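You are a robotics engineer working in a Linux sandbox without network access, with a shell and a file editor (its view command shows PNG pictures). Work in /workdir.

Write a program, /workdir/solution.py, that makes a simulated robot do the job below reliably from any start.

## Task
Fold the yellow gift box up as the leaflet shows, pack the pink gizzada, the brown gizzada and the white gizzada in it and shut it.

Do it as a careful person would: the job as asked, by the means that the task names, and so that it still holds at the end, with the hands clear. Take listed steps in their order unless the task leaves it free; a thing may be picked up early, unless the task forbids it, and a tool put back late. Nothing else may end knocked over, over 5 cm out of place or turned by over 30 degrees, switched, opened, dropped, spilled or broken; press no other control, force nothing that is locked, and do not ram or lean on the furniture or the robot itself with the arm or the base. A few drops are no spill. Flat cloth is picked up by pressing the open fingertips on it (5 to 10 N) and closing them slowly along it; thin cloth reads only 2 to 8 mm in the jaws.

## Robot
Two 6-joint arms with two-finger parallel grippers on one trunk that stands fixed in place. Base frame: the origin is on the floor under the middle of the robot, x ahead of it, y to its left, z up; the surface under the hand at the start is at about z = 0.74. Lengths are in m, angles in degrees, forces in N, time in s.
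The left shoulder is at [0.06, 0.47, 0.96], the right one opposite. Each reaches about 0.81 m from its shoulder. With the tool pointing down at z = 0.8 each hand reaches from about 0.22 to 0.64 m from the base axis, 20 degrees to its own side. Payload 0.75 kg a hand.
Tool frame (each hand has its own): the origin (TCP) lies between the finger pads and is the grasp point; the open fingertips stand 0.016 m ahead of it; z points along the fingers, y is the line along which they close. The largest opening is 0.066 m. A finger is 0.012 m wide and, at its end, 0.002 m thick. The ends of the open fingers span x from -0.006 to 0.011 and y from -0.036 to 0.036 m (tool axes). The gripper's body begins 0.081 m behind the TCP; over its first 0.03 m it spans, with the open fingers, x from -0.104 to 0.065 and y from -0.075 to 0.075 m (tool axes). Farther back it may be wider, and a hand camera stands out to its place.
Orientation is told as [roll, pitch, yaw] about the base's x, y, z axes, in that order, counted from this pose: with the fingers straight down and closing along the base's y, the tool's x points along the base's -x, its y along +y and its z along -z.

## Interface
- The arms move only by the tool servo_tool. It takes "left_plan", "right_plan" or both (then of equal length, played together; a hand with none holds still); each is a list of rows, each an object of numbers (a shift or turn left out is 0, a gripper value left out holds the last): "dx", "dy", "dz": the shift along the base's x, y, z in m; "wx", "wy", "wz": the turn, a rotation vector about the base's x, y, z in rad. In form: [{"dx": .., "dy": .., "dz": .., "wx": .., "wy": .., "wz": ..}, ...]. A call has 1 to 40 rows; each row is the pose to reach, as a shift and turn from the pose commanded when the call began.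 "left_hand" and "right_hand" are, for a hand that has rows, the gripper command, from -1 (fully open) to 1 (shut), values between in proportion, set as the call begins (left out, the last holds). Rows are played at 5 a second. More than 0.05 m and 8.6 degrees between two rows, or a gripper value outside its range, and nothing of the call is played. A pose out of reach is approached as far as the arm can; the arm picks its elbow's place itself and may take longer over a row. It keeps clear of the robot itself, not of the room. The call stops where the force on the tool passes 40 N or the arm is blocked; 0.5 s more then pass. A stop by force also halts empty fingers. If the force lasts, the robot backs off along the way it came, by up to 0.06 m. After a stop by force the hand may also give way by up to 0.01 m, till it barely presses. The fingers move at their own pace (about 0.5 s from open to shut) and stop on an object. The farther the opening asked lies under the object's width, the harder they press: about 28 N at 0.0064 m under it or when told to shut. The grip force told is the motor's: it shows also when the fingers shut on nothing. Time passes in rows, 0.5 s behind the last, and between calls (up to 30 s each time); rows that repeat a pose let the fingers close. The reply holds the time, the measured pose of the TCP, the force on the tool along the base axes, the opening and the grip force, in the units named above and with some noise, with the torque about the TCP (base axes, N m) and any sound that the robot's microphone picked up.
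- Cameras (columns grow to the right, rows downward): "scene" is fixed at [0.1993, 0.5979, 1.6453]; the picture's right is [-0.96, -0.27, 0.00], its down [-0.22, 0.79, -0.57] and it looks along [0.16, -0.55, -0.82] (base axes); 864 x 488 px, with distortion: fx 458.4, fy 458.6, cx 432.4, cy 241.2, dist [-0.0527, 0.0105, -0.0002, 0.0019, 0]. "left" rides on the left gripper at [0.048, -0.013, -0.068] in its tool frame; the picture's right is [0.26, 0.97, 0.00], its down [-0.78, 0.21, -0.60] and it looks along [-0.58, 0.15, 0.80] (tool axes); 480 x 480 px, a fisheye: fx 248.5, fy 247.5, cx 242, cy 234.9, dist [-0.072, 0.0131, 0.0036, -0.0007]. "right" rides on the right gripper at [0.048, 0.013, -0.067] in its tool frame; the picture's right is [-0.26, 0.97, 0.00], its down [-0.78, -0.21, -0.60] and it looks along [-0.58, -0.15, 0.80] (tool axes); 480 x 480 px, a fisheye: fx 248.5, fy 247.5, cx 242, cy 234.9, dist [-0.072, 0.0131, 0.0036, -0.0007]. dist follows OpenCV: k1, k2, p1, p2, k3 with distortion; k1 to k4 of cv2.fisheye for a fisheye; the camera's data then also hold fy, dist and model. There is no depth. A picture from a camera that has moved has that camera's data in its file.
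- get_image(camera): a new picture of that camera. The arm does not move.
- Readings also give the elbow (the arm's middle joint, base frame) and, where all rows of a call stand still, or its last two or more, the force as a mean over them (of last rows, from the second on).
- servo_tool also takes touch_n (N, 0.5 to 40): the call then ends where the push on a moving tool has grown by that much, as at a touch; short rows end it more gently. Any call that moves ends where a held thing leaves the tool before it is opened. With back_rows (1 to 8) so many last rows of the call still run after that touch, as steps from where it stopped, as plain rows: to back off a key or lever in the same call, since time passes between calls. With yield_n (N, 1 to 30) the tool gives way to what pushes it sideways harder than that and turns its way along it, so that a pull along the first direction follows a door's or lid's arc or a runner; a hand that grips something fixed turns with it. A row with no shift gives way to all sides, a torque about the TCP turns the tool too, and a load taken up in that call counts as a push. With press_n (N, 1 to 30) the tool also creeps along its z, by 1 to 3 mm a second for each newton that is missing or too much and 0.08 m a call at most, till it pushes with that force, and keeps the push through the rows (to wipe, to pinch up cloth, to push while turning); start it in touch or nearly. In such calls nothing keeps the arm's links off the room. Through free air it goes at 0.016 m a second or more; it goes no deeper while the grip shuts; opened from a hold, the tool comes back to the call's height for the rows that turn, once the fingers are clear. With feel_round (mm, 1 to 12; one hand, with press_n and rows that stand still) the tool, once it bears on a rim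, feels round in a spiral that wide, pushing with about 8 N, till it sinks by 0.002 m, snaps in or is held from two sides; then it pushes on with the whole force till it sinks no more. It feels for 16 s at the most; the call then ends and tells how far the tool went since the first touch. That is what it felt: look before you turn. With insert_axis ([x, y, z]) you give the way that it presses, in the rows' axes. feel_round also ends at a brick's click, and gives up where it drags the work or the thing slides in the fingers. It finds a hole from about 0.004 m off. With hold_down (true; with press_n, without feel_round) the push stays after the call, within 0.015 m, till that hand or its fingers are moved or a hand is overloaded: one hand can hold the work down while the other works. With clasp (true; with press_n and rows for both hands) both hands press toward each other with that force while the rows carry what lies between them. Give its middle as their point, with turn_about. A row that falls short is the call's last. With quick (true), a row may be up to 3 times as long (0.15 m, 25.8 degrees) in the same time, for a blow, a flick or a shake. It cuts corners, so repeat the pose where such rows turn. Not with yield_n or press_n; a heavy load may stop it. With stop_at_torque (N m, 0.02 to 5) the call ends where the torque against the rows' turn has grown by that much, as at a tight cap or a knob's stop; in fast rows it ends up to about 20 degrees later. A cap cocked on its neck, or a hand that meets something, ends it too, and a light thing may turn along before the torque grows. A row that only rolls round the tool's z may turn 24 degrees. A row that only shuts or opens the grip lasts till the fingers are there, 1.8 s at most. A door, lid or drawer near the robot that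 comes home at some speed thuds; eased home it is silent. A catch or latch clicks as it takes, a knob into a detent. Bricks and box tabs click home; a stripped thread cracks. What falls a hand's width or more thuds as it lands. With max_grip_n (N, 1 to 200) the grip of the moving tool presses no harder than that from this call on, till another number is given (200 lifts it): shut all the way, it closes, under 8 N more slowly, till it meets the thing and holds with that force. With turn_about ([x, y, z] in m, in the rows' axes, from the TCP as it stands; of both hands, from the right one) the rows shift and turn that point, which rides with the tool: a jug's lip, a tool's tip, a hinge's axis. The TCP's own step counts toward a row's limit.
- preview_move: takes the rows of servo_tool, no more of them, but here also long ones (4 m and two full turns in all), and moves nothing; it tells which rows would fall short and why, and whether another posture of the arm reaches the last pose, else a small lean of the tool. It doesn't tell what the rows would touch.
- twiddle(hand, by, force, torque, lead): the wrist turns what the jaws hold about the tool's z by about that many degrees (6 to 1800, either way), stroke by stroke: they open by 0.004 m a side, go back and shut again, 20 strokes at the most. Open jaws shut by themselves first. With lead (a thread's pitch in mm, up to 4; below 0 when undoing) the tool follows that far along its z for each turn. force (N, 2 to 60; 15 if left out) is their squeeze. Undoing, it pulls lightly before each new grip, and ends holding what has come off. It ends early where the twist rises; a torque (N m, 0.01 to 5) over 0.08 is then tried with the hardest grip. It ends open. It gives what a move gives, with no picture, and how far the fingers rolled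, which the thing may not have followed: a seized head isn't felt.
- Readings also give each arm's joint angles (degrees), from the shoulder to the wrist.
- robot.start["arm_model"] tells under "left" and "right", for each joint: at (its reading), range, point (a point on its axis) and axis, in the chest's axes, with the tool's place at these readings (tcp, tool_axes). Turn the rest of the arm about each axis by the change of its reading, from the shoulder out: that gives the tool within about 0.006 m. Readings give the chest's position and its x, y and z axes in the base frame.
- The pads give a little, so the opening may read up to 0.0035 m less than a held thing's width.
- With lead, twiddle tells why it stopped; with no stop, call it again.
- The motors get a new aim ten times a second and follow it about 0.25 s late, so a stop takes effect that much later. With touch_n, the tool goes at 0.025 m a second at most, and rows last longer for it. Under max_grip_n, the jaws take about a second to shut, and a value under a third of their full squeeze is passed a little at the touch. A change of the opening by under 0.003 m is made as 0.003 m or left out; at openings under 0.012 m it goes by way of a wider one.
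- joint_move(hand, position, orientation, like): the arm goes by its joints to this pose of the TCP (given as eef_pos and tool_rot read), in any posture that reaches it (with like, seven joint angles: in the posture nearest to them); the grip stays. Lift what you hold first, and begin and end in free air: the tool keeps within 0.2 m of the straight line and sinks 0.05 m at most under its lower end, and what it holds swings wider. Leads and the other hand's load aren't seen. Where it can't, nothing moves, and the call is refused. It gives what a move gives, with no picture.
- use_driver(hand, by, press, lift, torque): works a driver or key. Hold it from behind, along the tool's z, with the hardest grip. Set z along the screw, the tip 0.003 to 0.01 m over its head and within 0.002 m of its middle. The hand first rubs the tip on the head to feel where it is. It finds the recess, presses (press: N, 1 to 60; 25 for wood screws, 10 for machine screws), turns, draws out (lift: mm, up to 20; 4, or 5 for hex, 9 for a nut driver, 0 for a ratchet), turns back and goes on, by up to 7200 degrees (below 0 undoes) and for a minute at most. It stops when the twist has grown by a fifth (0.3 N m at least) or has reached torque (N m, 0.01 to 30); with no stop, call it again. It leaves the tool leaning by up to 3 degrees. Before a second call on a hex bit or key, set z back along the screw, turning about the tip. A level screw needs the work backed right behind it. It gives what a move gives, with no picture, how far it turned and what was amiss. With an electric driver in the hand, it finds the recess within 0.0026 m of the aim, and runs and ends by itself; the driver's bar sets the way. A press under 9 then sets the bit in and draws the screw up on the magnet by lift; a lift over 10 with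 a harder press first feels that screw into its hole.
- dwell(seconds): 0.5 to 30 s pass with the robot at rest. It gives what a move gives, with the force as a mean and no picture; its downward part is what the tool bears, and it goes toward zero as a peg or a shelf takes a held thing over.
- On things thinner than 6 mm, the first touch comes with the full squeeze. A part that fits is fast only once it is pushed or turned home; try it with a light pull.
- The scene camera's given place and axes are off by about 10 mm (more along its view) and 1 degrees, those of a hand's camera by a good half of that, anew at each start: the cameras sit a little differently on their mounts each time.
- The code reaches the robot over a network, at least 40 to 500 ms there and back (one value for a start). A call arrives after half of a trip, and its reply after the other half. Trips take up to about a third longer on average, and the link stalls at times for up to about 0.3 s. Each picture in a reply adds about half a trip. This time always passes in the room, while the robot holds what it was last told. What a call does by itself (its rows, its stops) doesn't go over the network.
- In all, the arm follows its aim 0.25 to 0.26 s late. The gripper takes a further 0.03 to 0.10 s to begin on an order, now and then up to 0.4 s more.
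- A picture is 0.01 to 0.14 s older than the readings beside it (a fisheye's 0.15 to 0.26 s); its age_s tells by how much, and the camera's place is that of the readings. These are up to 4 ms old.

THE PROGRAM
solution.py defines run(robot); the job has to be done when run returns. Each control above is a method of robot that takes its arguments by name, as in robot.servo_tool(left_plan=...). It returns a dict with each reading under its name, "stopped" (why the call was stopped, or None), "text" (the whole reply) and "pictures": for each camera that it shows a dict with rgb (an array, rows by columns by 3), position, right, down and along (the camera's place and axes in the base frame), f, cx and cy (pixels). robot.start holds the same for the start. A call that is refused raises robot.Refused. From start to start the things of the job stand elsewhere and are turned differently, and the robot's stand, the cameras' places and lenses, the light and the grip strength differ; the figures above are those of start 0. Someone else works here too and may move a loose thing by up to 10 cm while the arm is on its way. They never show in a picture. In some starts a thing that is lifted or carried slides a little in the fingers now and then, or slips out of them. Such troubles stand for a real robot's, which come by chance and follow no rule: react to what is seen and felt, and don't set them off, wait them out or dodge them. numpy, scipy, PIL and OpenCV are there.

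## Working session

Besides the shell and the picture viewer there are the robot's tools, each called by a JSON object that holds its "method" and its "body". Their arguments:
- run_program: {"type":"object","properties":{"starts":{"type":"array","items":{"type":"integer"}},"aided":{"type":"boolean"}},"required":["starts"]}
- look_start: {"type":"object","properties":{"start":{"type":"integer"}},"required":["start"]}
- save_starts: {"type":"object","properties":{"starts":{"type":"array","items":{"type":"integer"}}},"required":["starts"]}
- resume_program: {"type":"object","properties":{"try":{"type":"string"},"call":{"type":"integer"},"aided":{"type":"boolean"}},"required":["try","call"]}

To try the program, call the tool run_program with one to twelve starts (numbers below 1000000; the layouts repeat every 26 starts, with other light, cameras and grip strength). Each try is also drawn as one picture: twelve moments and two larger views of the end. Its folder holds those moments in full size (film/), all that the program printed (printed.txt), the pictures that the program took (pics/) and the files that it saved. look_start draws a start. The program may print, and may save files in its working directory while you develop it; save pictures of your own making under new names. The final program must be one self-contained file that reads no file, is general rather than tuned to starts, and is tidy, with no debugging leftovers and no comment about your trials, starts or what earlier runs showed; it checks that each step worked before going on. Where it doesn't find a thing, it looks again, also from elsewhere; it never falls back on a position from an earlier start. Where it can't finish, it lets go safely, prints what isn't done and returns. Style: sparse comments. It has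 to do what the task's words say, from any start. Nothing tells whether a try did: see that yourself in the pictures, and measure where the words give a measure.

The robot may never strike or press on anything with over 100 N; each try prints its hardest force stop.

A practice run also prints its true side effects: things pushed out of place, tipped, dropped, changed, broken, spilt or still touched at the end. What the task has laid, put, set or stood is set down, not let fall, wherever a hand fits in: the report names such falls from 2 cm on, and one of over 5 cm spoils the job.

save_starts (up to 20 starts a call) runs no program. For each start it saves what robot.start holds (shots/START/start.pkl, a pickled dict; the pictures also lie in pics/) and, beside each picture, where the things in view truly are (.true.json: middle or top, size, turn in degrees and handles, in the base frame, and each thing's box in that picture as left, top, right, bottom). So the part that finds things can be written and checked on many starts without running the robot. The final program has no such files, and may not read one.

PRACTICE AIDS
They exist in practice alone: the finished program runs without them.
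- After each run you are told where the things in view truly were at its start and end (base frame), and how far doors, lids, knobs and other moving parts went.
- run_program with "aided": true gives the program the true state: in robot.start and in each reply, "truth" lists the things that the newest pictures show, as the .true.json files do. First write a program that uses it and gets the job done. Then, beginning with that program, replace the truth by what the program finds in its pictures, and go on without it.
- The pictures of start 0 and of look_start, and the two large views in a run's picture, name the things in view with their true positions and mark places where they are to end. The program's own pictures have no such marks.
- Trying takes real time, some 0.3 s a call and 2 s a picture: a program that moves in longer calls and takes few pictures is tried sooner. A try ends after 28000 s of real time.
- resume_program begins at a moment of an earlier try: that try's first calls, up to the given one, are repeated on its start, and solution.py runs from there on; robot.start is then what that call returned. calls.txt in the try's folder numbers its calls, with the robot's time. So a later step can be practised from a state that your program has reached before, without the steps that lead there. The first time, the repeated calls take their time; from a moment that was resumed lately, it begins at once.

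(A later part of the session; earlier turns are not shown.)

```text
truly, parts that move: yellow gift box right back ear turns from 90 (shut) to 0 (open) degrees: 0 at the start, -69.7 to 172 on the way, 89.4 at the end; yellow gift box right outer wall turns from 90 (shut) to 0 (open) degrees: -0 at the start, -1.7 to 90.7 on the way, 89.4 at the end; yellow gift box right wall top turns from 90 (shut) to 0 (open) degrees: 0 at the start, -0.1 to 99.2 on the way, 83.3 at the end; yellow gift box right lid wing turns from 90 (shut) to 0 (open) degrees: 0 at the start, -12.5 to 172 on the way, 96.6 at the end; yellow gift box back wall turns from 90 (shut) to 0 (open) degrees: -0 at the start, -0 to 159.7 on the way, 91.6 at the end; yellow gift box right inner wall turns from 90 (shut) to 0 (open) degrees: 0 at the start, 0 to 108.6 on the way, 95.8 at the end; yellow gift box right front ear turns from 90 (shut) to 0 (open) degrees: -0 at the start, -72.7 to 172 on the way, 89.4 at the end; yellow gift box lid turns from 90 (shut) to 0 (open) degrees: -0 at the start, -13 to 91.1 on the way, 91.1 at the end
The box is folded, packed and shut.

start 80: the program ran to its end; ended at 960 s after 559 calls; force stops 0; side effects: none; picture: runs/097_start80/film.png
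truly, at the start (base frame, m): yellow gift box middle [0.399, -0.086, 0.741], turned 7.0 degrees; pink gizzada middle [0.241, 0.223, 0.749], turned -154.0 degrees; yellow gift box inside top [0.398, -0.082, 0.743], turned 7.0 degrees; brown gizzada middle [0.341, 0.295, 0.749], turned 95.0 degrees; white gizzada middle [0.343, -0.37, 0.749], turned -149.0 degrees; yellow gift box left lid wing middle [0.267, 0.05, 0.741], turned to 0.0 degrees (shut 90.0, open 0.0); yellow gift box left front ear middle [0.282, -0.175, 0.741], turned to -0.0 degrees (shut 90.0, open 0.0); yellow gift box left outer wall middle [0.267, -0.102, 0.741], turned to -0.0 degrees (shut 90.0, open 0.0); yellow gift box lid middle [0.38, 0.063, 0.741], turned to -0.0 degrees (shut 90.0, open 0.0); yellow gift box left back ear middle [0.264, -0.028, 0.741], turned to 0.0 degrees (shut 90.0, open 0.0); yellow gift box tuck flap middle [0.372, 0.133, 0.741], turned to 0.0 degrees (shut 90.0, open 0.0); yellow gift box left wall top middle [0.24, -0.105, 0.741], turned to 0.0 degrees (shut 90.0, open 0.0); yellow gift box front wall middle [0.408, -0.16, 0.741], turned to 0.0 degrees (shut 90.0, open 0.0); yellow gift box left inner wall middle [0.214, -0.109, 0.741], turned to 0.0 degrees (shut 90.0, open 0.0); yellow gift box back wall middle [0.389, -0.011, 0.741], turned to -0.0 degrees (shut 90.0, open 0.0); yellow gift box right lid wing middle [0.493, 0.078, 0.741], turned to 0.0 degrees (shut 90.0, open 0.0)
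truly, at the end (base frame, m): yellow gift box left wall top middle [0.401, 0.123, 0.79], turned to 79.7 degrees (shut 90.0, open 0.0); yellow gift box right wall top middle [0.398, -0.088, 0.79], turned to 79.5 degrees (shut 90.0, open 0.0); yellow gift box left lid wing middle [0.401, 0.112, 0.77], turned to 96.6 degrees (shut 90.0, open 0.0); yellow gift box right lid wing middle [0.398, -0.078, 0.77], turned to 96.5 degrees (shut 90.0, open 0.0); yellow gift box left inner wall middle [0.401, 0.119, 0.767], turned to 99.3 degrees (shut 90.0, open 0.0); yellow gift box right inner wall middle [0.398, -0.084, 0.768], turned to 99.5 degrees (shut 90.0, open 0.0); yellow gift box left outer wall middle [0.401, 0.126, 0.766], turned to 89.5 degrees (shut 90.0, open 0.0); yellow gift box right outer wall middle [0.398, -0.091, 0.766], turned to 89.5 degrees (shut 90.0, open 0.0); yellow gift box lid middle [0.4, 0.017, 0.787], turned to 91.1 degrees (shut 90.0, open 0.0); yellow gift box back wall middle [0.451, 0.017, 0.766], turned to 91.6 degrees (shut 90.0, open 0.0); yellow gift box front wall middle [0.348, 0.018, 0.765], turned to 88.9 degrees (shut 90.0, open 0.0); gift box leaflet middle [0.728, -0.053, 0.873], turned -90.0 degrees
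truly, parts that move: yellow gift box left lid wing turns from 90 (shut) to 0 (open) degrees: 0 at the start, 0 to 172 on the way, 96.6 at the end; yellow gift box left front ear turns from 90 (shut) to 0 (open) degrees: -0 at the start, -72.1 to 172 on the way, 89.4 at the end; yellow gift box left outer wall turns from 90 (shut) to 0 (open) degrees: -0 at the start, -0 to 90.8 on the way, 89.5 at the end; yellow gift box lid turns from 90 (shut) to 0 (open) degrees: -0 at the start, -3 to 91.1 on the way, 91.1 at the end; yellow gift box left back ear turns from 90 (shut) to 0 (open) degrees: 0 at the start, -38.1 to 172 on the way, 89.5 at the end; yellow gift box tuck flap turns from 90 (shut) to 0 (open) degrees: 0 at the start, -0.1 to 138.1 on the way, 88.4 at the end; yellow gift box left wall top turns from 90 (shut) to 0 (open) degrees: 0 at the start, 0 to 98.7 on the way, 79.7 at the end; yellow gift box front wall turns from 90 (shut) to 0 (open) degrees: 0 at the start, 0 to 158.8 on the way, 88.9 at the end
While trying to set the brown gizzada aside: the brown gizzada is no longer where it was.
The box is folded, packed and shut.

start 82: the program ran to its end; ended at 926 s after 511 calls; force stops 0; side effects: none; picture: runs/097_start82/film.png
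truly, at the start (base frame, m): yellow gift box middle [0.358, -0.022, 0.741], turned -119.0 degrees; pink gizzada middle [0.406, 0.279, 0.749], turned 165.0 degrees; yellow gift box inside top [0.362, -0.024, 0.743], turned -119.0 degrees; brown gizzada middle [0.523, 0.225, 0.749], turned -115.0 degrees; white gizzada middle [0.294, -0.312, 0.749], turned 106.0 degrees; yellow gift box right outer wall middle [0.294, -0.138, 0.741], turned to -0.0 degrees (shut 90.0, open 0.0); yellow gift box right back ear middle [0.361, -0.169, 0.741], turned to 0.0 degrees (shut 90.0, open 0.0); yellow gift box right wall top middle [0.28, -0.162, 0.741], turned to 0.0 degrees (shut 90.0, open 0.0); yellow gift box back wall middle [0.424, -0.059, 0.741], turned to -0.0 degrees (shut 90.0, open 0.0); yellow gift box right front ear middle [0.232, -0.097, 0.741], turned to -0.0 degrees (shut 90.0, open 0.0); yellow gift box right inner wall middle [0.268, -0.185, 0.741], turned to 0.0 degrees (shut 90.0, open 0.0); yellow gift box front wall middle [0.293, 0.014, 0.741], turned to 0.0 degrees (shut 90.0, open 0.0); yellow gift box right lid wing middle [0.434, -0.195, 0.741], turned to 0.0 degrees (shut 90.0, open 0.0); yellow gift box lid middle [0.489, -0.095, 0.741], turned to -0.0 degrees (shut 90.0, open 0.0); yellow gift box left front ear middle [0.356, 0.125, 0.741], turned to -0.0 degrees (shut 90.0, open 0.0); yellow gift box left outer wall middle [0.423, 0.093, 0.741], turned to -0.0 degrees (shut 90.0, open 0.0)
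truly, at the end (base frame, m): yellow gift box left wall top middle [0.393, 0.126, 0.79], turned to 84.8 degrees (shut 90.0, open 0.0); yellow gift box right wall top middle [0.389, -0.084, 0.79], turned to 82.2 degrees (shut 90.0, open 0.0); yellow gift box left lid wing middle [0.393, 0.116, 0.77], turned to 97.4 degrees (shut 90.0, open 0.0); yellow gift box left outer wall middle [0.393, 0.129, 0.766], turned to 89.4 degrees (shut 90.0, open 0.0); yellow gift box left inner wall middle [0.393, 0.122, 0.767], turned to 94.3 degrees (shut 90.0, open 0.0); yellow gift box right lid wing middle [0.389, -0.074, 0.77], turned to 96.3 degrees (shut 90.0, open 0.0); yellow gift box right inner wall middle [0.389, -0.081, 0.767], turned to 96.9 degrees (shut 90.0, open 0.0); yellow gift box right outer wall middle [0.389, -0.088, 0.766], turned to 89.5 degrees (shut 90.0, open 0.0); yellow gift box lid middle [0.391, 0.021, 0.787], turned to 91.1 degrees (shut 90.0, open 0.0); yellow gift box back wall middle [0.442, 0.02, 0.766], turned to 91.6 degrees (shut 90.0, open 0.0); yellow gift box front wall middle [0.339, 0.022, 0.765], turned to 88.9 degrees (shut 90.0, open 0.0); yellow gift box tuck flap middle [0.342, 0.022, 0.764], turned to 88.4 degrees (shut 90.0, open 0.0); gift box leaflet middle [0.758, 0.03, 0.873], turned -85.0 degrees
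truly, parts that move: yellow gift box right outer wall turns from 90 (shut) to 0 (open) degrees: -0 at the start, -1.9 to 90.8 on the way, 89.5 at the end; yellow gift box right back ear turns from 90 (shut) to 0 (open) degrees: 0 at the start, -33.3 to 172 on the way, 89.4 at the end; yellow gift box right wall top turns from 90 (shut) to 0 (open) degrees: 0 at the start, 0 to 98.9 on the way, 82.2 at the end; yellow gift box back wall turns from 90 (shut) to 0 (open) degrees: -0 at the start, -0 to 149.5 on the way, 91.6 at the end; yellow gift box right front ear turns from 90 (shut) to 0 (open) degrees: -0 at the start, -71.6 to 172 on the way, 89.4 at the end; yellow gift box right inner wall turns from 90 (shut) to 0 (open) degrees: 0 at the start, 0 to 108.3 on the way, 96.9 at the end; yellow gift box front wall turns from 90 (shut) to 0 (open) degrees: 0 at the start, 0 to 158.7 on the way, 88.9 at the end; yellow gift box right lid wing turns from 90 (shut) to 0 (open) degrees: 0 at the start, -10.3 to 172 on the way, 96.3 at the end
The box is folded, packed and shut.

start 84: the program ran to its end; ended at 940 s after 522 calls; force stops 0; side effects: none; picture: runs/097_start84/film.png
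truly, at the start (base frame, m): yellow gift box middle [0.395, -0.13, 0.741], turned -45.0 degrees; pink gizzada middle [0.292, 0.211, 0.749], turned 76.0 degrees; yellow gift box inside top [0.398, -0.127, 0.743], turned -45.0 degrees; brown gizzada middle [0.357, 0.322, 0.749], turned 76.0 degrees; white gizzada middle [0.425, -0.347, 0.749], turned -70.0 degrees; yellow gift box left back ear middle [0.357, 0.012, 0.741], turned to 0.0 degrees (shut 90.0, open 0.0); yellow gift box left lid wing middle [0.42, 0.057, 0.741], turned to 0.0 degrees (shut 90.0, open 0.0); yellow gift box left inner wall middle [0.263, 0.001, 0.741], turned to 0.0 degrees (shut 90.0, open 0.0); yellow gift box left wall top middle [0.281, -0.018, 0.741], turned to 0.0 degrees (shut 90.0, open 0.0); yellow gift box left outer wall middle [0.301, -0.037, 0.741], turned to -0.0 degrees (shut 90.0, open 0.0); yellow gift box lid middle [0.5, -0.024, 0.741], turned to -0.0 degrees (shut 90.0, open 0.0); yellow gift box back wall middle [0.448, -0.076, 0.741], turned to -0.0 degrees (shut 90.0, open 0.0); yellow gift box left front ear middle [0.253, -0.093, 0.741], turned to -0.0 degrees (shut 90.0, open 0.0); yellow gift box tuck flap middle [0.55, 0.026, 0.741], turned to 0.0 degrees (shut 90.0, open 0.0); yellow gift box front wall middle [0.342, -0.184, 0.741], turned to 0.0 degrees (shut 90.0, open 0.0); yellow gift box right front ear middle [0.433, -0.272, 0.741], turned to -0.0 degrees (shut 90.0, open 0.0)
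truly, at the end (base frame, m): yellow gift box right wall top middle [0.401, -0.094, 0.79], turned to 83.6 degrees (shut 90.0, open 0.0); yellow gift box left wall top middle [0.4, 0.116, 0.79], turned to 81.3 degrees (shut 90.0, open 0.0); yellow gift box right lid wing middle [0.401, -0.084, 0.77], turned to 96.3 degrees (shut 90.0, open 0.0); yellow gift box right outer wall middle [0.401, -0.097, 0.766], turned to 89.4 degrees (shut 90.0, open 0.0); yellow gift box right inner wall middle [0.401, -0.09, 0.767], turned to 95.5 degrees (shut 90.0, open 0.0); yellow gift box left lid wing middle [0.4, 0.106, 0.77], turned to 96.8 degrees (shut 90.0, open 0.0); yellow gift box left inner wall middle [0.4, 0.113, 0.767], turned to 97.7 degrees (shut 90.0, open 0.0); yellow gift box left outer wall middle [0.4, 0.12, 0.766], turned to 89.5 degrees (shut 90.0, open 0.0); yellow gift box lid middle [0.401, 0.011, 0.787], turned to 91.1 degrees (shut 90.0, open 0.0); yellow gift box back wall middle [0.451, 0.011, 0.766], turned to 91.6 degrees (shut 90.0, open 0.0); yellow gift box front wall middle [0.349, 0.011, 0.765], turned to 88.9 degrees (shut 90.0, open 0.0); gift box leaflet middle [0.834, -0.03, 0.873], turned -90.0 degrees
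truly, parts that move: yellow gift box left back ear turns from 90 (shut) to 0 (open) degrees: 0 at the start, -51.1 to 172 on the way, 89.4 at the end; yellow gift box left lid wing turns from 90 (shut) to 0 (open) degrees: 0 at the start, 0 to 172 on the way, 96.8 at the end; yellow gift box left inner wall turns from 90 (shut) to 0 (open) degrees: 0 at the start, 0 to 106.4 on the way, 97.7 at the end; yellow gift box left wall top turns from 90 (shut) to 0 (open) degrees: 0 at the start, 0 to 99 on the way, 81.3 at the end; yellow gift box left outer wall turns from 90 (shut) to 0 (open) degrees: -0 at the start, -0 to 90.8 on the way, 89.5 at the end; yellow gift box lid turns from 90 (shut) to 0 (open) degrees: -0 at the start, -7.1 to 91.1 on the way, 91.1 at the end; yellow gift box back wall turns from 90 (shut) to 0 (open) degrees: -0 at the start, -0 to 154.1 on the way, 91.6 at the end; yellow gift box left front ear turns from 90 (shut) to 0 (open) degrees: -0 at the start, -73.5 to 172 on the way, 89.4 at the end
The box is folded, packed and shut.

start 87: the program ran to its end; ended at 193 s after 130 calls; force stops 0; side effects: none; picture: runs/097_start87/film.png
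truly, at the start (base frame, m): yellow gift box middle [0.39, 0.009, 0.741], turned -93.0 degrees; pink gizzada middle [0.375, 0.29, 0.749], turned -70.0 degrees; yellow gift box inside top [0.394, 0.009, 0.743], turned -93.0 degrees; brown gizzada middle [0.549, 0.278, 0.749], turned -145.0 degrees; white gizzada middle [0.43, -0.284, 0.749], turned -139.0 degrees; yellow gift box right front ear middle [0.309, -0.114, 0.741], turned to -0.0 degrees (shut 90.0, open 0.0); yellow gift box right outer wall middle [0.383, -0.123, 0.741], turned to -0.0 degrees (shut 90.0, open 0.0); yellow gift box right wall top middle [0.382, -0.151, 0.741], turned to 0.0 degrees (shut 90.0, open 0.0); yellow gift box right inner wall middle [0.38, -0.177, 0.741], turned to 0.0 degrees (shut 90.0, open 0.0); yellow gift box front wall middle [0.315, 0.013, 0.741], turned to 0.0 degrees (shut 90.0, open 0.0); yellow gift box right back ear middle [0.457, -0.122, 0.741], turned to 0.0 degrees (shut 90.0, open 0.0); yellow gift box back wall middle [0.466, 0.005, 0.741], turned to -0.0 degrees (shut 90.0, open 0.0); yellow gift box left inner wall middle [0.4, 0.195, 0.741], turned to 0.0 degrees (shut 90.0, open 0.0); yellow gift box left wall top middle [0.399, 0.169, 0.741], turned to 0.0 degrees (shut 90.0, open 0.0); yellow gift box left front ear middle [0.323, 0.14, 0.741], turned to -0.0 degrees (shut 90.0, open 0.0); yellow gift box left outer wall middle [0.397, 0.141, 0.741], turned to -0.0 degrees (shut 90.0, open 0.0)
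truly, at the end (base frame, m): yellow gift box middle [0.39, 0.009, 0.741], turned -93.0 degrees; pink gizzada middle [0.375, 0.29, 0.749], turned -70.0 degrees; yellow gift box inside top [0.394, 0.009, 0.743], turned -93.0 degrees; brown gizzada middle [0.549, 0.278, 0.749], turned -145.0 degrees; white gizzada middle [0.43, -0.284, 0.749], turned -139.0 degrees; yellow gift box left front ear middle [0.323, 0.14, 0.741], turned to -0.0 degrees (shut 90.0, open 0.0); yellow gift box right front ear middle [0.309, -0.114, 0.741], turned to -0.0 degrees (shut 90.0, open 0.0); yellow gift box right wall top middle [0.382, -0.151, 0.741], turned to 0.0 degrees (shut 90.0, open 0.0); yellow gift box right outer wall middle [0.383, -0.123, 0.741], turned to -0.0 degrees (shut 90.0, open 0.0); yellow gift box right inner wall middle [0.38, -0.177, 0.741], turned to 0.0 degrees (shut 90.0, open 0.0); yellow gift box left outer wall middle [0.397, 0.141, 0.741], turned to -0.0 degrees (shut 90.0, open 0.0); yellow gift box left wall top middle [0.399, 0.169, 0.741], turned to 0.0 degrees (shut 90.0, open 0.0); yellow gift box left inner wall middle [0.4, 0.195, 0.741], turned to 0.0 degrees (shut 90.0, open 0.0); yellow gift box right back ear middle [0.457, -0.122, 0.741], turned to 0.0 degrees (shut 90.0, open 0.0); yellow gift box front wall middle [0.315, 0.013, 0.741], turned to 0.0 degrees (shut 90.0, open 0.0); yellow gift box left back ear middle [0.471, 0.132, 0.741], turned to 0.0 degrees (shut 90.0, open 0.0)
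truly, parts that move: yellow gift box right front ear turns from 90 (shut) to 0 (open) degrees: -0 at the start, -0 to -0 on the way, -0 at the end; yellow gift box right outer wall turns from 90 (shut) to 0 (open) degrees: -0 at the start, -0 to -0 on the way, -0 at the end; yellow gift box right wall top turns from 90 (shut) to 0 (open) degrees: 0 at the start, 0 to 0 on the way, 0 at the end; yellow gift box right inner wall turns from 90 (shut) to 0 (open) degrees: 0 at the start, 0 to 0 on the way, 0 at the end; yellow gift box front wall turns from 90 (shut) to 0 (open) degrees: 0 at the start, 0 to 0 on the way, 0 at the end; yellow gift box right back ear turns from 90 (shut) to 0 (open) degrees: 0 at the start, 0 to 0 on the way, 0 at the end; yellow gift box back wall turns from 90 (shut) to 0 (open) degrees: -0 at the start, -0 to -0 on the way, -0 at the end; yellow gift box left inner wall turns from 90 (shut) to 0 (open) degrees: 0 at the start, 0 to 0 on the way, 0 at the end
Not done: could not find the things on the table (the white gizzada is not to be found), so the box is not folded, packed and shut.

start 88: the program ran to its end; ended at 898 s after 540 calls; force stops 0; side effects: none; picture: runs/097_start88/film.png
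truly, at the start (base frame, m): yellow gift box middle [0.408, -0.062, 0.741], turned -15.0 degrees; pink gizzada middle [0.297, 0.216, 0.749], turned -22.0 degrees; yellow gift box inside top [0.409, -0.058, 0.743], turned -15.0 degrees; brown gizzada middle [0.457, 0.236, 0.749], turned 16.0 degrees; white gizzada middle [0.403, -0.35, 0.749], turned -44.0 degrees; yellow gift box left front ear middle [0.267, -0.101, 0.741], turned to -0.0 degrees (shut 90.0, open 0.0); yellow gift box front wall middle [0.389, -0.135, 0.741], turned to 0.0 degrees (shut 90.0, open 0.0); yellow gift box left outer wall middle [0.28, -0.028, 0.741], turned to -0.0 degrees (shut 90.0, open 0.0); yellow gift box left wall top middle [0.254, -0.021, 0.741], turned to -0.0 degrees (shut 90.0, open 0.0); yellow gift box left lid wing middle [0.337, 0.113, 0.741], turned to 0.0 degrees (shut 90.0, open 0.0); yellow gift box left inner wall middle [0.228, -0.015, 0.741], turned to -0.0 degrees (shut 90.0, open 0.0); yellow gift box left back ear middle [0.305, 0.042, 0.741], turned to 0.0 degrees (shut 90.0, open 0.0); yellow gift box right front ear middle [0.512, -0.166, 0.741], turned to -0.0 degrees (shut 90.0, open 0.0); yellow gift box back wall middle [0.428, 0.011, 0.741], turned to -0.0 degrees (shut 90.0, open 0.0); yellow gift box lid middle [0.447, 0.082, 0.741], turned to -0.0 degrees (shut 90.0, open 0.0); yellow gift box tuck flap middle [0.465, 0.15, 0.741], turned to 0.0 degrees (shut 90.0, open 0.0)
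truly, at the end (base frame, m): yellow gift box right wall top middle [0.398, -0.089, 0.79], turned to 79.9 degrees (shut 90.0, open 0.0); yellow gift box left wall top middle [0.393, 0.122, 0.79], turned to 79.1 degrees (shut 90.0, open 0.0); yellow gift box right lid wing middle [0.397, -0.079, 0.77], turned to 96.5 degrees (shut 90.0, open 0.0); yellow gift box left lid wing middle [0.394, 0.112, 0.77], turned to 96.1 degrees (shut 90.0, open 0.0); yellow gift box right inner wall middle [0.398, -0.085, 0.767], turned to 99.2 degrees (shut 90.0, open 0.0); yellow gift box right outer wall middle [0.398, -0.092, 0.766], turned to 89.5 degrees (shut 90.0, open 0.0); yellow gift box left inner wall middle [0.394, 0.118, 0.768], turned to 99.9 degrees (shut 90.0, open 0.0); yellow gift box left outer wall middle [0.393, 0.125, 0.766], turned to 89.5 degrees (shut 90.0, open 0.0); yellow gift box lid middle [0.396, 0.016, 0.787], turned to 91.1 degrees (shut 90.0, open 0.0); yellow gift box back wall middle [0.446, 0.017, 0.766], turned to 91.6 degrees (shut 90.0, open 0.0); yellow gift box front wall middle [0.344, 0.015, 0.765], turned to 88.9 degrees (shut 90.0, open 0.0); gift box leaflet middle [0.761, -0.067, 0.873], turned -105.0 degrees
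truly, parts that move: yellow gift box left front ear turns from 90 (shut) to 0 (open) degrees: -0 at the start, -70.5 to 172 on the way, 89.4 at the end; yellow gift box front wall turns from 90 (shut) to 0 (open) degrees: 0 at the start, 0 to 158.3 on the way, 88.9 at the end; yellow gift box left outer wall turns from 90 (shut) to 0 (open) degrees: -0 at the start, -0 to 90.8 on the way, 89.5 at the end; yellow gift box left wall top turns from 90 (shut) to 0 (open) degrees: -0 at the start, -0 to 97.6 on the way, 79.1 at the end; yellow gift box left lid wing turns from 90 (shut) to 0 (open) degrees: 0 at the start, 0 to 172 on the way, 96.1 at the end; yellow gift box left inner wall turns from 90 (shut) to 0 (open) degrees: -0 at the start, -0 to 104 on the way, 99.9 at the end; yellow gift box left back ear turns from 90 (shut) to 0 (open) degrees: 0 at the start, -26.1 to 172 on the way, 89.5 at the end; yellow gift box right front ear turns from 90 (shut) to 0 (open) degrees: -0 at the start, -70.5 to 172 on the way, 89.4 at the end
The box is folded, packed and shut.

start 90: the program ran to its end; ended at 928 s after 575 calls; force stops 0; side effects: none; picture: runs/097_start90/film.png
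truly, at the start (base frame, m): yellow gift box middle [0.445, 0.056, 0.741], turned 93.0 degrees; pink gizzada middle [0.34, 0.317, 0.749], turned 93.0 degrees; yellow gift box inside top [0.441, 0.055, 0.743], turned 93.0 degrees; brown gizzada middle [0.634, 0.149, 0.749], turned -64.0 degrees; white gizzada middle [0.48, -0.264, 0.749], turned -46.0 degrees; yellow gift box left lid wing middle [0.301, -0.067, 0.741], turned to 0.0 degrees (shut 90.0, open 0.0); yellow gift box left back ear middle [0.378, -0.075, 0.741], turned to 0.0 degrees (shut 90.0, open 0.0); yellow gift box right back ear middle [0.364, 0.178, 0.741], turned to 0.0 degrees (shut 90.0, open 0.0); yellow gift box lid middle [0.296, 0.047, 0.741], turned to -0.0 degrees (shut 90.0, open 0.0); yellow gift box right inner wall middle [0.434, 0.242, 0.741], turned to 0.0 degrees (shut 90.0, open 0.0); yellow gift box right lid wing middle [0.288, 0.161, 0.741], turned to 0.0 degrees (shut 90.0, open 0.0); yellow gift box tuck flap middle [0.225, 0.043, 0.741], turned to -0.0 degrees (shut 90.0, open 0.0); yellow gift box right wall top middle [0.436, 0.215, 0.741], turned to 0.0 degrees (shut 90.0, open 0.0); yellow gift box right outer wall middle [0.437, 0.188, 0.741], turned to -0.0 degrees (shut 90.0, open 0.0); yellow gift box back wall middle [0.369, 0.051, 0.741], turned to -0.0 degrees (shut 90.0, open 0.0); yellow gift box left outer wall middle [0.452, -0.077, 0.741], turned to -0.0 degrees (shut 90.0, open 0.0)
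truly, at the end (base frame, m): yellow gift box right wall top middle [0.404, -0.087, 0.79], turned to 80.0 degrees (shut 90.0, open 0.0); yellow gift box left wall top middle [0.4, 0.123, 0.79], turned to 79.4 degrees (shut 90.0, open 0.0); yellow gift box right lid wing middle [0.403, -0.077, 0.77], turned to 95.9 degrees (shut 90.0, open 0.0); yellow gift box left lid wing middle [0.4, 0.113, 0.77], turned to 95.8 degrees (shut 90.0, open 0.0); yellow gift box right inner wall middle [0.404, -0.084, 0.767], turned to 99.0 degrees (shut 90.0, open 0.0); yellow gift box right outer wall middle [0.404, -0.091, 0.766], turned to 89.5 degrees (shut 90.0, open 0.0); yellow gift box left inner wall middle [0.4, 0.119, 0.768], turned to 99.6 degrees (shut 90.0, open 0.0); yellow gift box left outer wall middle [0.4, 0.126, 0.766], turned to 89.5 degrees (shut 90.0, open 0.0); yellow gift box lid middle [0.402, 0.018, 0.787], turned to 91.1 degrees (shut 90.0, open 0.0); yellow gift box back wall middle [0.453, 0.019, 0.766], turned to 91.6 degrees (shut 90.0, open 0.0); yellow gift box front wall middle [0.35, 0.017, 0.765], turned to 88.9 degrees (shut 90.0, open 0.0); gift box leaflet middle [0.85, -0.039, 0.873], turned -95.0 degrees
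truly, parts that move: yellow gift box left lid wing turns from 90 (shut) to 0 (open) degrees: 0 at the start, 0 to 172 on the way, 95.8 at the end; yellow gift box left back ear turns from 90 (shut) to 0 (open) degrees: 0 at the start, -53.3 to 172 on the way, 89.5 at the end; yellow gift box right back ear turns from 90 (shut) to 0 (open) degrees: 0 at the start, -53.3 to 172 on the way, 89.5 at the end; yellow gift box lid turns from 90 (shut) to 0 (open) degrees: -0 at the start, -7.5 to 91.1 on the way, 91.1 at the end; yellow gift box right inner wall turns from 90 (shut) to 0 (open) degrees: 0 at the start, 0 to 105.9 on the way, 99 at the end; yellow gift box right lid wing turns from 90 (shut) to 0 (open) degrees: 0 at the start, -11.3 to 172 on the way, 95.9 at the end; yellow gift box tuck flap turns from 90 (shut) to 0 (open) degrees: -0 at the start, -0 to 133.1 on the way, 88.4 at the end; yellow gift box right wall top turns from 90 (shut) to 0 (open) degrees: 0 at the start, 0 to 99.1 on the way, 80 at the end
The box is folded, packed and shut.

start 94: the program ran to its end; ended at 924 s after 565 calls; force stops 0; side effects: none; picture: runs/097_start94/film.png
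truly, at the start (base frame, m): yellow gift box middle [0.365, 0.013, 0.741], turned 136.0 degrees; pink gizzada middle [0.465, 0.203, 0.749], turned 1.0 degrees; yellow gift box inside top [0.362, 0.011, 0.743], turned 136.0 degrees; brown gizzada middle [0.505, 0.32, 0.749], turned -68.0 degrees; white gizzada middle [0.356, -0.292, 0.749], turned -32.0 degrees; yellow gift box left lid wing middle [0.341, -0.174, 0.741], turned to 0.0 degrees (shut 90.0, open 0.0); yellow gift box left back ear middle [0.404, -0.129, 0.741], turned to 0.0 degrees (shut 90.0, open 0.0); yellow gift box lid middle [0.26, -0.093, 0.741], turned to -0.0 degrees (shut 90.0, open 0.0); yellow gift box back wall middle [0.312, -0.041, 0.741], turned to -0.0 degrees (shut 90.0, open 0.0); yellow gift box tuck flap middle [0.211, -0.143, 0.741], turned to 0.0 degrees (shut 90.0, open 0.0); yellow gift box left outer wall middle [0.46, -0.079, 0.741], turned to -0.0 degrees (shut 90.0, open 0.0); yellow gift box left wall top middle [0.479, -0.099, 0.741], turned to -0.0 degrees (shut 90.0, open 0.0); yellow gift box left inner wall middle [0.498, -0.117, 0.741], turned to -0.0 degrees (shut 90.0, open 0.0); yellow gift box right lid wing middle [0.178, -0.014, 0.741], turned to 0.0 degrees (shut 90.0, open 0.0); yellow gift box right front ear middle [0.326, 0.155, 0.741], turned to -0.0 degrees (shut 90.0, open 0.0); yellow gift box left front ear middle [0.508, -0.023, 0.741], turned to -0.0 degrees (shut 90.0, open 0.0)
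truly, at the end (base frame, m): yellow gift box middle [0.392, 0.022, 0.741], turned -90.0 degrees; yellow gift box left wall top middle [0.392, 0.127, 0.79], turned to 82.7 degrees (shut 90.0, open 0.0); yellow gift box right wall top middle [0.392, -0.084, 0.79], turned to 80.1 degrees (shut 90.0, open 0.0); yellow gift box left lid wing middle [0.392, 0.117, 0.77], turned to 95.8 degrees (shut 90.0, open 0.0); yellow gift box right lid wing middle [0.392, -0.074, 0.77], turned to 95.0 degrees (shut 90.0, open 0.0); yellow gift box left inner wall middle [0.392, 0.123, 0.767], turned to 96.4 degrees (shut 90.0, open 0.0); yellow gift box left outer wall middle [0.392, 0.13, 0.766], turned to 89.5 degrees (shut 90.0, open 0.0); yellow gift box right inner wall middle [0.392, -0.08, 0.767], turned to 98.9 degrees (shut 90.0, open 0.0); yellow gift box right outer wall middle [0.392, -0.087, 0.766], turned to 89.5 degrees (shut 90.0, open 0.0); yellow gift box lid middle [0.392, 0.022, 0.787], turned to 91.1 degrees (shut 90.0, open 0.0); yellow gift box back wall middle [0.443, 0.022, 0.766], turned to 91.6 degrees (shut 90.0, open 0.0); yellow gift box front wall middle [0.34, 0.021, 0.765], turned to 88.9 degrees (shut 90.0, open 0.0); yellow gift box tuck flap middle [0.343, 0.021, 0.764], turned to 88.4 degrees (shut 90.0, open 0.0); gift box leaflet middle [0.783, -0.021, 0.873], turned -92.0 degrees
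truly, parts that move: yellow gift box left lid wing turns from 90 (shut) to 0 (open) degrees: 0 at the start, 0 to 172 on the way, 95.8 at the end; yellow gift box left back ear turns from 90 (shut) to 0 (open) degrees: 0 at the start, -42.1 to 172 on the way, 89.4 at the end; yellow gift box lid turns from 90 (shut) to 0 (open) degrees: -0 at the start, -4.2 to 91.1 on the way, 91.1 at the end; yellow gift box back wall turns from 90 (shut) to 0 (open) degrees: -0 at the start, -0 to 151.6 on the way, 91.6 at the end; yellow gift box tuck flap turns from 90 (shut) to 0 (open) degrees: 0 at the start, 0 to 135.9 on the way, 88.4 at the end; yellow gift box left outer wall turns from 90 (shut) to 0 (open) degrees: -0 at the start, -0 to 90.7 on the way, 89.5 at the end; yellow gift box left wall top turns from 90 (shut) to 0 (open) degrees: -0 at the start, -0 to 98.7 on the way, 82.7 at the end; yellow gift box left inner wall turns from 90 (shut) to 0 (open) degrees: -0 at the start, -0.1 to 109 on the way, 96.4 at the end
While trying to pack the white gizzada: the white gizzada is no longer where it was.
The box is folded, packed and shut.

start 97: the program ran to its end; ended at 1048 s after 513 calls; force stops 0; side effects: none; picture: runs/097_start97/film.png
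truly, at the start (base frame, m): yellow gift box middle [0.379, 0.105, 0.741], turned -81.0 degrees; pink gizzada middle [0.401, 0.431, 0.749], turned 163.0 degrees; yellow gift box inside top [0.383, 0.105, 0.743], turned -81.0 degrees; brown gizzada middle [0.241, 0.31, 0.749], turned -12.0 degrees; white gizzada middle [0.468, -0.283, 0.749], turned -43.0 degrees; yellow gift box right front ear middle [0.325, -0.032, 0.741], turned to -0.0 degrees (shut 90.0, open 0.0); yellow gift box right wall top middle [0.403, -0.053, 0.741], turned to 0.0 degrees (shut 90.0, open 0.0); yellow gift box right outer wall middle [0.399, -0.026, 0.741], turned to -0.0 degrees (shut 90.0, open 0.0); yellow gift box right inner wall middle [0.407, -0.08, 0.741], turned to 0.0 degrees (shut 90.0, open 0.0); yellow gift box right back ear middle [0.471, -0.01, 0.741], turned to 0.0 degrees (shut 90.0, open 0.0); yellow gift box front wall middle [0.305, 0.093, 0.741], turned to 0.0 degrees (shut 90.0, open 0.0); yellow gift box back wall middle [0.454, 0.116, 0.741], turned to -0.0 degrees (shut 90.0, open 0.0); yellow gift box right lid wing middle [0.545, 0.014, 0.741], turned to 0.0 degrees (shut 90.0, open 0.0); yellow gift box left inner wall middle [0.351, 0.289, 0.741], turned to 0.0 degrees (shut 90.0, open 0.0); yellow gift box lid middle [0.527, 0.127, 0.741], turned to -0.0 degrees (shut 90.0, open 0.0); yellow gift box left wall top middle [0.355, 0.263, 0.741], turned to 0.0 degrees (shut 90.0, open 0.0)
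truly, at the end (base frame, m): yellow gift box right wall top middle [0.403, -0.089, 0.79], turned to 79.7 degrees (shut 90.0, open 0.0); yellow gift box left wall top middle [0.398, 0.121, 0.79], turned to 80.9 degrees (shut 90.0, open 0.0); yellow gift box right lid wing middle [0.403, -0.079, 0.77], turned to 97.0 degrees (shut 90.0, open 0.0); yellow gift box right inner wall middle [0.403, -0.085, 0.767], turned to 99.3 degrees (shut 90.0, open 0.0); yellow gift box right outer wall middle [0.404, -0.092, 0.766], turned to 89.5 degrees (shut 90.0, open 0.0); yellow gift box left lid wing middle [0.399, 0.111, 0.77], turned to 97.5 degrees (shut 90.0, open 0.0); yellow gift box left inner wall middle [0.399, 0.118, 0.767], turned to 98.1 degrees (shut 90.0, open 0.0); yellow gift box left outer wall middle [0.398, 0.125, 0.766], turned to 89.5 degrees (shut 90.0, open 0.0); yellow gift box lid middle [0.401, 0.016, 0.787], turned to 91.1 degrees (shut 90.0, open 0.0); yellow gift box back wall middle [0.452, 0.017, 0.766], turned to 91.5 degrees (shut 90.0, open 0.0); yellow gift box tuck flap middle [0.352, 0.015, 0.764], turned to 88.3 degrees (shut 90.0, open 0.0); yellow gift box front wall middle [0.349, 0.015, 0.765], turned to 89.0 degrees (shut 90.0, open 0.0); gift box leaflet middle [0.766, -0.04, 0.873], turned -91.0 degrees
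truly, parts that move: yellow gift box right front ear turns from 90 (shut) to 0 (open) degrees: -0 at the start, -71.3 to 172 on the way, 89.4 at the end; yellow gift box right wall top turns from 90 (shut) to 0 (open) degrees: 0 at the start, 0 to 99 on the way, 79.7 at the end; yellow gift box right outer wall turns from 90 (shut) to 0 (open) degrees: -0 at the start, -1.2 to 90.8 on the way, 89.5 at the end; yellow gift box right inner wall turns from 90 (shut) to 0 (open) degrees: 0 at the start, 0 to 107 on the way, 99.3 at the end; yellow gift box right back ear turns from 90 (shut) to 0 (open) degrees: 0 at the start, -28.3 to 172 on the way, 89.5 at the end; yellow gift box front wall turns from 90 (shut) to 0 (open) degrees: 0 at the start, 0 to 158.6 on the way, 89 at the end; yellow gift box back wall turns from 90 (shut) to 0 (open) degrees: -0 at the start, -0 to 148.3 on the way, 91.5 at the end; yellow gift box right lid wing turns from 90 (shut) to 0 (open) degrees: 0 at the start, -8.6 to 172 on the way, 97 at the end
The box is folded, packed and shut.

start 99: the program ran to its end; ended at 923 s after 561 calls; force stops 0; side effects: none; picture: runs/097_start99/film.png
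truly, at the start (base frame, m): yellow gift box middle [0.378, -0.095, 0.741], turned -87.0 degrees; pink gizzada middle [0.375, 0.251, 0.749], turned 79.0 degrees; yellow gift box inside top [0.382, -0.094, 0.743], turned -87.0 degrees; brown gizzada middle [0.685, 0.206, 0.749], turned 29.0 degrees; white gizzada middle [0.511, -0.288, 0.749], turned 88.0 degrees; yellow gift box left inner wall middle [0.369, 0.091, 0.741], turned to 0.0 degrees (shut 90.0, open 0.0); yellow gift box left wall top middle [0.37, 0.065, 0.741], turned to 0.0 degrees (shut 90.0, open 0.0); yellow gift box right outer wall middle [0.385, -0.227, 0.741], turned to -0.0 degrees (shut 90.0, open 0.0); yellow gift box left outer wall middle [0.372, 0.038, 0.741], turned to -0.0 degrees (shut 90.0, open 0.0); yellow gift box right wall top middle [0.387, -0.254, 0.741], turned to 0.0 degrees (shut 90.0, open 0.0); yellow gift box right front ear middle [0.311, -0.225, 0.741], turned to -0.0 degrees (shut 90.0, open 0.0); yellow gift box right inner wall middle [0.388, -0.281, 0.741], turned to 0.0 degrees (shut 90.0, open 0.0); yellow gift box left back ear middle [0.446, 0.036, 0.741], turned to 0.0 degrees (shut 90.0, open 0.0); yellow gift box right back ear middle [0.459, -0.218, 0.741], turned to 0.0 degrees (shut 90.0, open 0.0); yellow gift box left front ear middle [0.298, 0.028, 0.741], turned to -0.0 degrees (shut 90.0, open 0.0); yellow gift box front wall middle [0.303, -0.099, 0.741], turned to 0.0 degrees (shut 90.0, open 0.0)
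truly, at the end (base frame, m): yellow gift box middle [0.395, 0.009, 0.741], turned -90.0 degrees; yellow gift box inside top [0.399, 0.009, 0.743], turned -90.0 degrees; yellow gift box right wall top middle [0.394, -0.096, 0.79], turned to 80.9 degrees (shut 90.0, open 0.0); yellow gift box left wall top middle [0.395, 0.114, 0.79], turned to 82.0 degrees (shut 90.0, open 0.0); yellow gift box right lid wing middle [0.394, -0.086, 0.77], turned to 96.1 degrees (shut 90.0, open 0.0); yellow gift box right inner wall middle [0.394, -0.093, 0.767], turned to 98.2 degrees (shut 90.0, open 0.0); yellow gift box right outer wall middle [0.394, -0.1, 0.766], turned to 89.5 degrees (shut 90.0, open 0.0); yellow gift box left lid wing middle [0.395, 0.104, 0.77], turned to 96.0 degrees (shut 90.0, open 0.0); yellow gift box left outer wall middle [0.395, 0.117, 0.766], turned to 89.5 degrees (shut 90.0, open 0.0); yellow gift box left inner wall middle [0.395, 0.11, 0.767], turned to 97.0 degrees (shut 90.0, open 0.0); yellow gift box lid middle [0.395, 0.009, 0.787], turned to 91.1 degrees (shut 90.0, open 0.0); yellow gift box back wall middle [0.445, 0.009, 0.766], turned to 91.6 degrees (shut 90.0, open 0.0); yellow gift box tuck flap middle [0.346, 0.009, 0.764], turned to 88.4 degrees (shut 90.0, open 0.0); yellow gift box front wall middle [0.343, 0.009, 0.765], turned to 88.9 degrees (shut 90.0, open 0.0); gift box leaflet middle [0.782, -0.191, 0.873], turned -88.0 degrees
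truly, parts that move: yellow gift box left inner wall turns from 90 (shut) to 0 (open) degrees: 0 at the start, 0 to 106.2 on the way, 97 at the end; yellow gift box left wall top turns from 90 (shut) to 0 (open) degrees: 0 at the start, 0 to 98.6 on the way, 82 at the end; yellow gift box right outer wall turns from 90 (shut) to 0 (open) degrees: -0 at the start, -1.2 to 90.8 on the way, 89.5 at the end; yellow gift box left outer wall turns from 90 (shut) to 0 (open) degrees: -0 at the start, -0 to 90.8 on the way, 89.5 at the end; yellow gift box right wall top turns from 90 (shut) to 0 (open) degrees: 0 at the start, 0 to 98.8 on the way, 80.9 at the end; yellow gift box right front ear turns from 90 (shut) to 0 (open) degrees: -0 at the start, -65.6 to 172 on the way, 89.4 at the end; yellow gift box right inner wall turns from 90 (shut) to 0 (open) degrees: 0 at the start, 0 to 108.7 on the way, 98.2 at the end; yellow gift box left back ear turns from 90 (shut) to 0 (open) degrees: 0 at the start, -46.1 to 172 on the way, 89.4 at the end
The box is folded, packed and shut.
```

```bash
cd /workdir && cmp solution.py runs/097_start74/solution.py && echo same && ls runs/097_start87 runs/097_start87/pics | head -60 && cat runs/097_start87/printed.txt | head -40 && wc -l solution.py core.py blank.py sight.py eyes.py ops.py main.py
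```

```text
same
runs/097_start87:
calls.txt
film
film.png
pics
printed.txt
solution.py

runs/097_start87/pics:
000_left.json
000_left.png
000_right.json
000_right.png
000_scene.json
000_scene.png
006_left.json
006_left.png
007_right.json
007_right.png
012_left.json
012_left.png
015_left.json
015_left.png
019_left.json
019_left.png
022_left.json
022_left.png
026_left.json
026_left.png
029_left.json
029_left.png
033_left.json
033_left.png
036_left.json
036_left.png
040_left.json
040_left.png
043_left.json
043_left.png
048_left.json
048_left.png
053_left.json
053_left.png
057_left.json
057_left.png
060_left.json
060_left.png
066_right.json
066_right.png
070_right.json
070_right.png
073_right.json
073_right.png
077_right.json
077_right.png
080_right.json
080_right.png
084_right.json
084_right.png
088_right.json
Not done: could not find the things on the table (the white gizzada is not to be found), so the box is not folded, packed and shut.
  1560 solution.py
   301 core.py
    89 blank.py
   340 sight.py
   139 eyes.py
   451 ops.py
   316 main.py
  3196 total
```

```bash
cd /workdir && cat t21.py && grep -n "^def \|^class " sight.py eyes.py main.py
```

```text
import sys,glob,io,contextlib
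from dev import *
import sight
from multiprocessing import Pool
def one(d):
    hist=pickle.load(open(f'{d}/hist.pkl','rb'));J=pickle.loads(hist[min(hist)])
    D=[pickle.load(open(f,'rb')) for f in sorted(glob.glob(f'{d}/view*.pkl')) if 8<int(f[-7:-4])<=min(hist)]
    views=[]
    for x in D:
        for k in NAME: x['arms'][k].errors=J['arm'][k].errors
        views.append(View(x['picture'],x['arms'],x['k']))
    clutter=np.r_[J['leaflet'],placed(J['box'],RIM,RIM_PANEL)[:,:2]]
    out=[]
    for vs in (views,views[-4:-2],views[-2:]):
        s=io.StringIO()
        with contextlib.redirect_stdout(s): c=find_cakes(vs,clutter,(J['edge']+18,J['right']),(780,J['left']))
        L=[l.split() for l in s.getvalue().split('\n') if l]
        out.append(' '.join(f"{l[1][0]}{l[2][2:]}/{l[-1][2:]}"+('!' if l[1] in c and norm(c[l[1]]-J['cakes'][l[1]])>15 else '') for l in L))
    return d[5:]+'  '+' | '.join(out)
with Pool(2) as p: print('\n'.join(p.map(one,[d for r in ('070','073','080') for d in sorted(glob.glob(f'runs/{r}*'))])))
sight.py:6:def along_outline(corners, step):
sight.py:23:def gripper_balls(way, width):
sight.py:32:def sample(image, pixels):
sight.py:37:def shifted(camera, by):
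sight.py:41:class View:
sight.py:124:def placed(box, points, panel):
sight.py:129:def changed(box, place=ZERO, **angles):
sight.py:135:def climb(views, box, steps):
sight.py:149:def search(views, box):
sight.py:159:def agreement(views, box):
sight.py:170:def robustly(residuals, x, count, scale, trust=.2, rounds=4):
sight.py:182:def locate(views, box, hinges, fast=()):
sight.py:208:def sight(view, box):
sight.py:230:def fit_arms(arms, sightings, place):
sight.py:253:def grid(low, high, step, height):
sight.py:258:def gap(points, others):
sight.py:263:def plan_view(view, points, slant):
sight.py:269:def yellowness(rgb):
sight.py:273:def find_cakes(views, clutter, low, high, step=2., height=0):
sight.py:306:def table_bounds(views):
sight.py:324:def find_leaflet(views, box):
eyes.py:15:class Eyes(Rig):
main.py:12:def side_of(spot):
main.py:16:def hub_place(hub):
main.py:20:class Packer(Folder):
main.py:202:class Job(Packer):
main.py:308:def run(robot):
```

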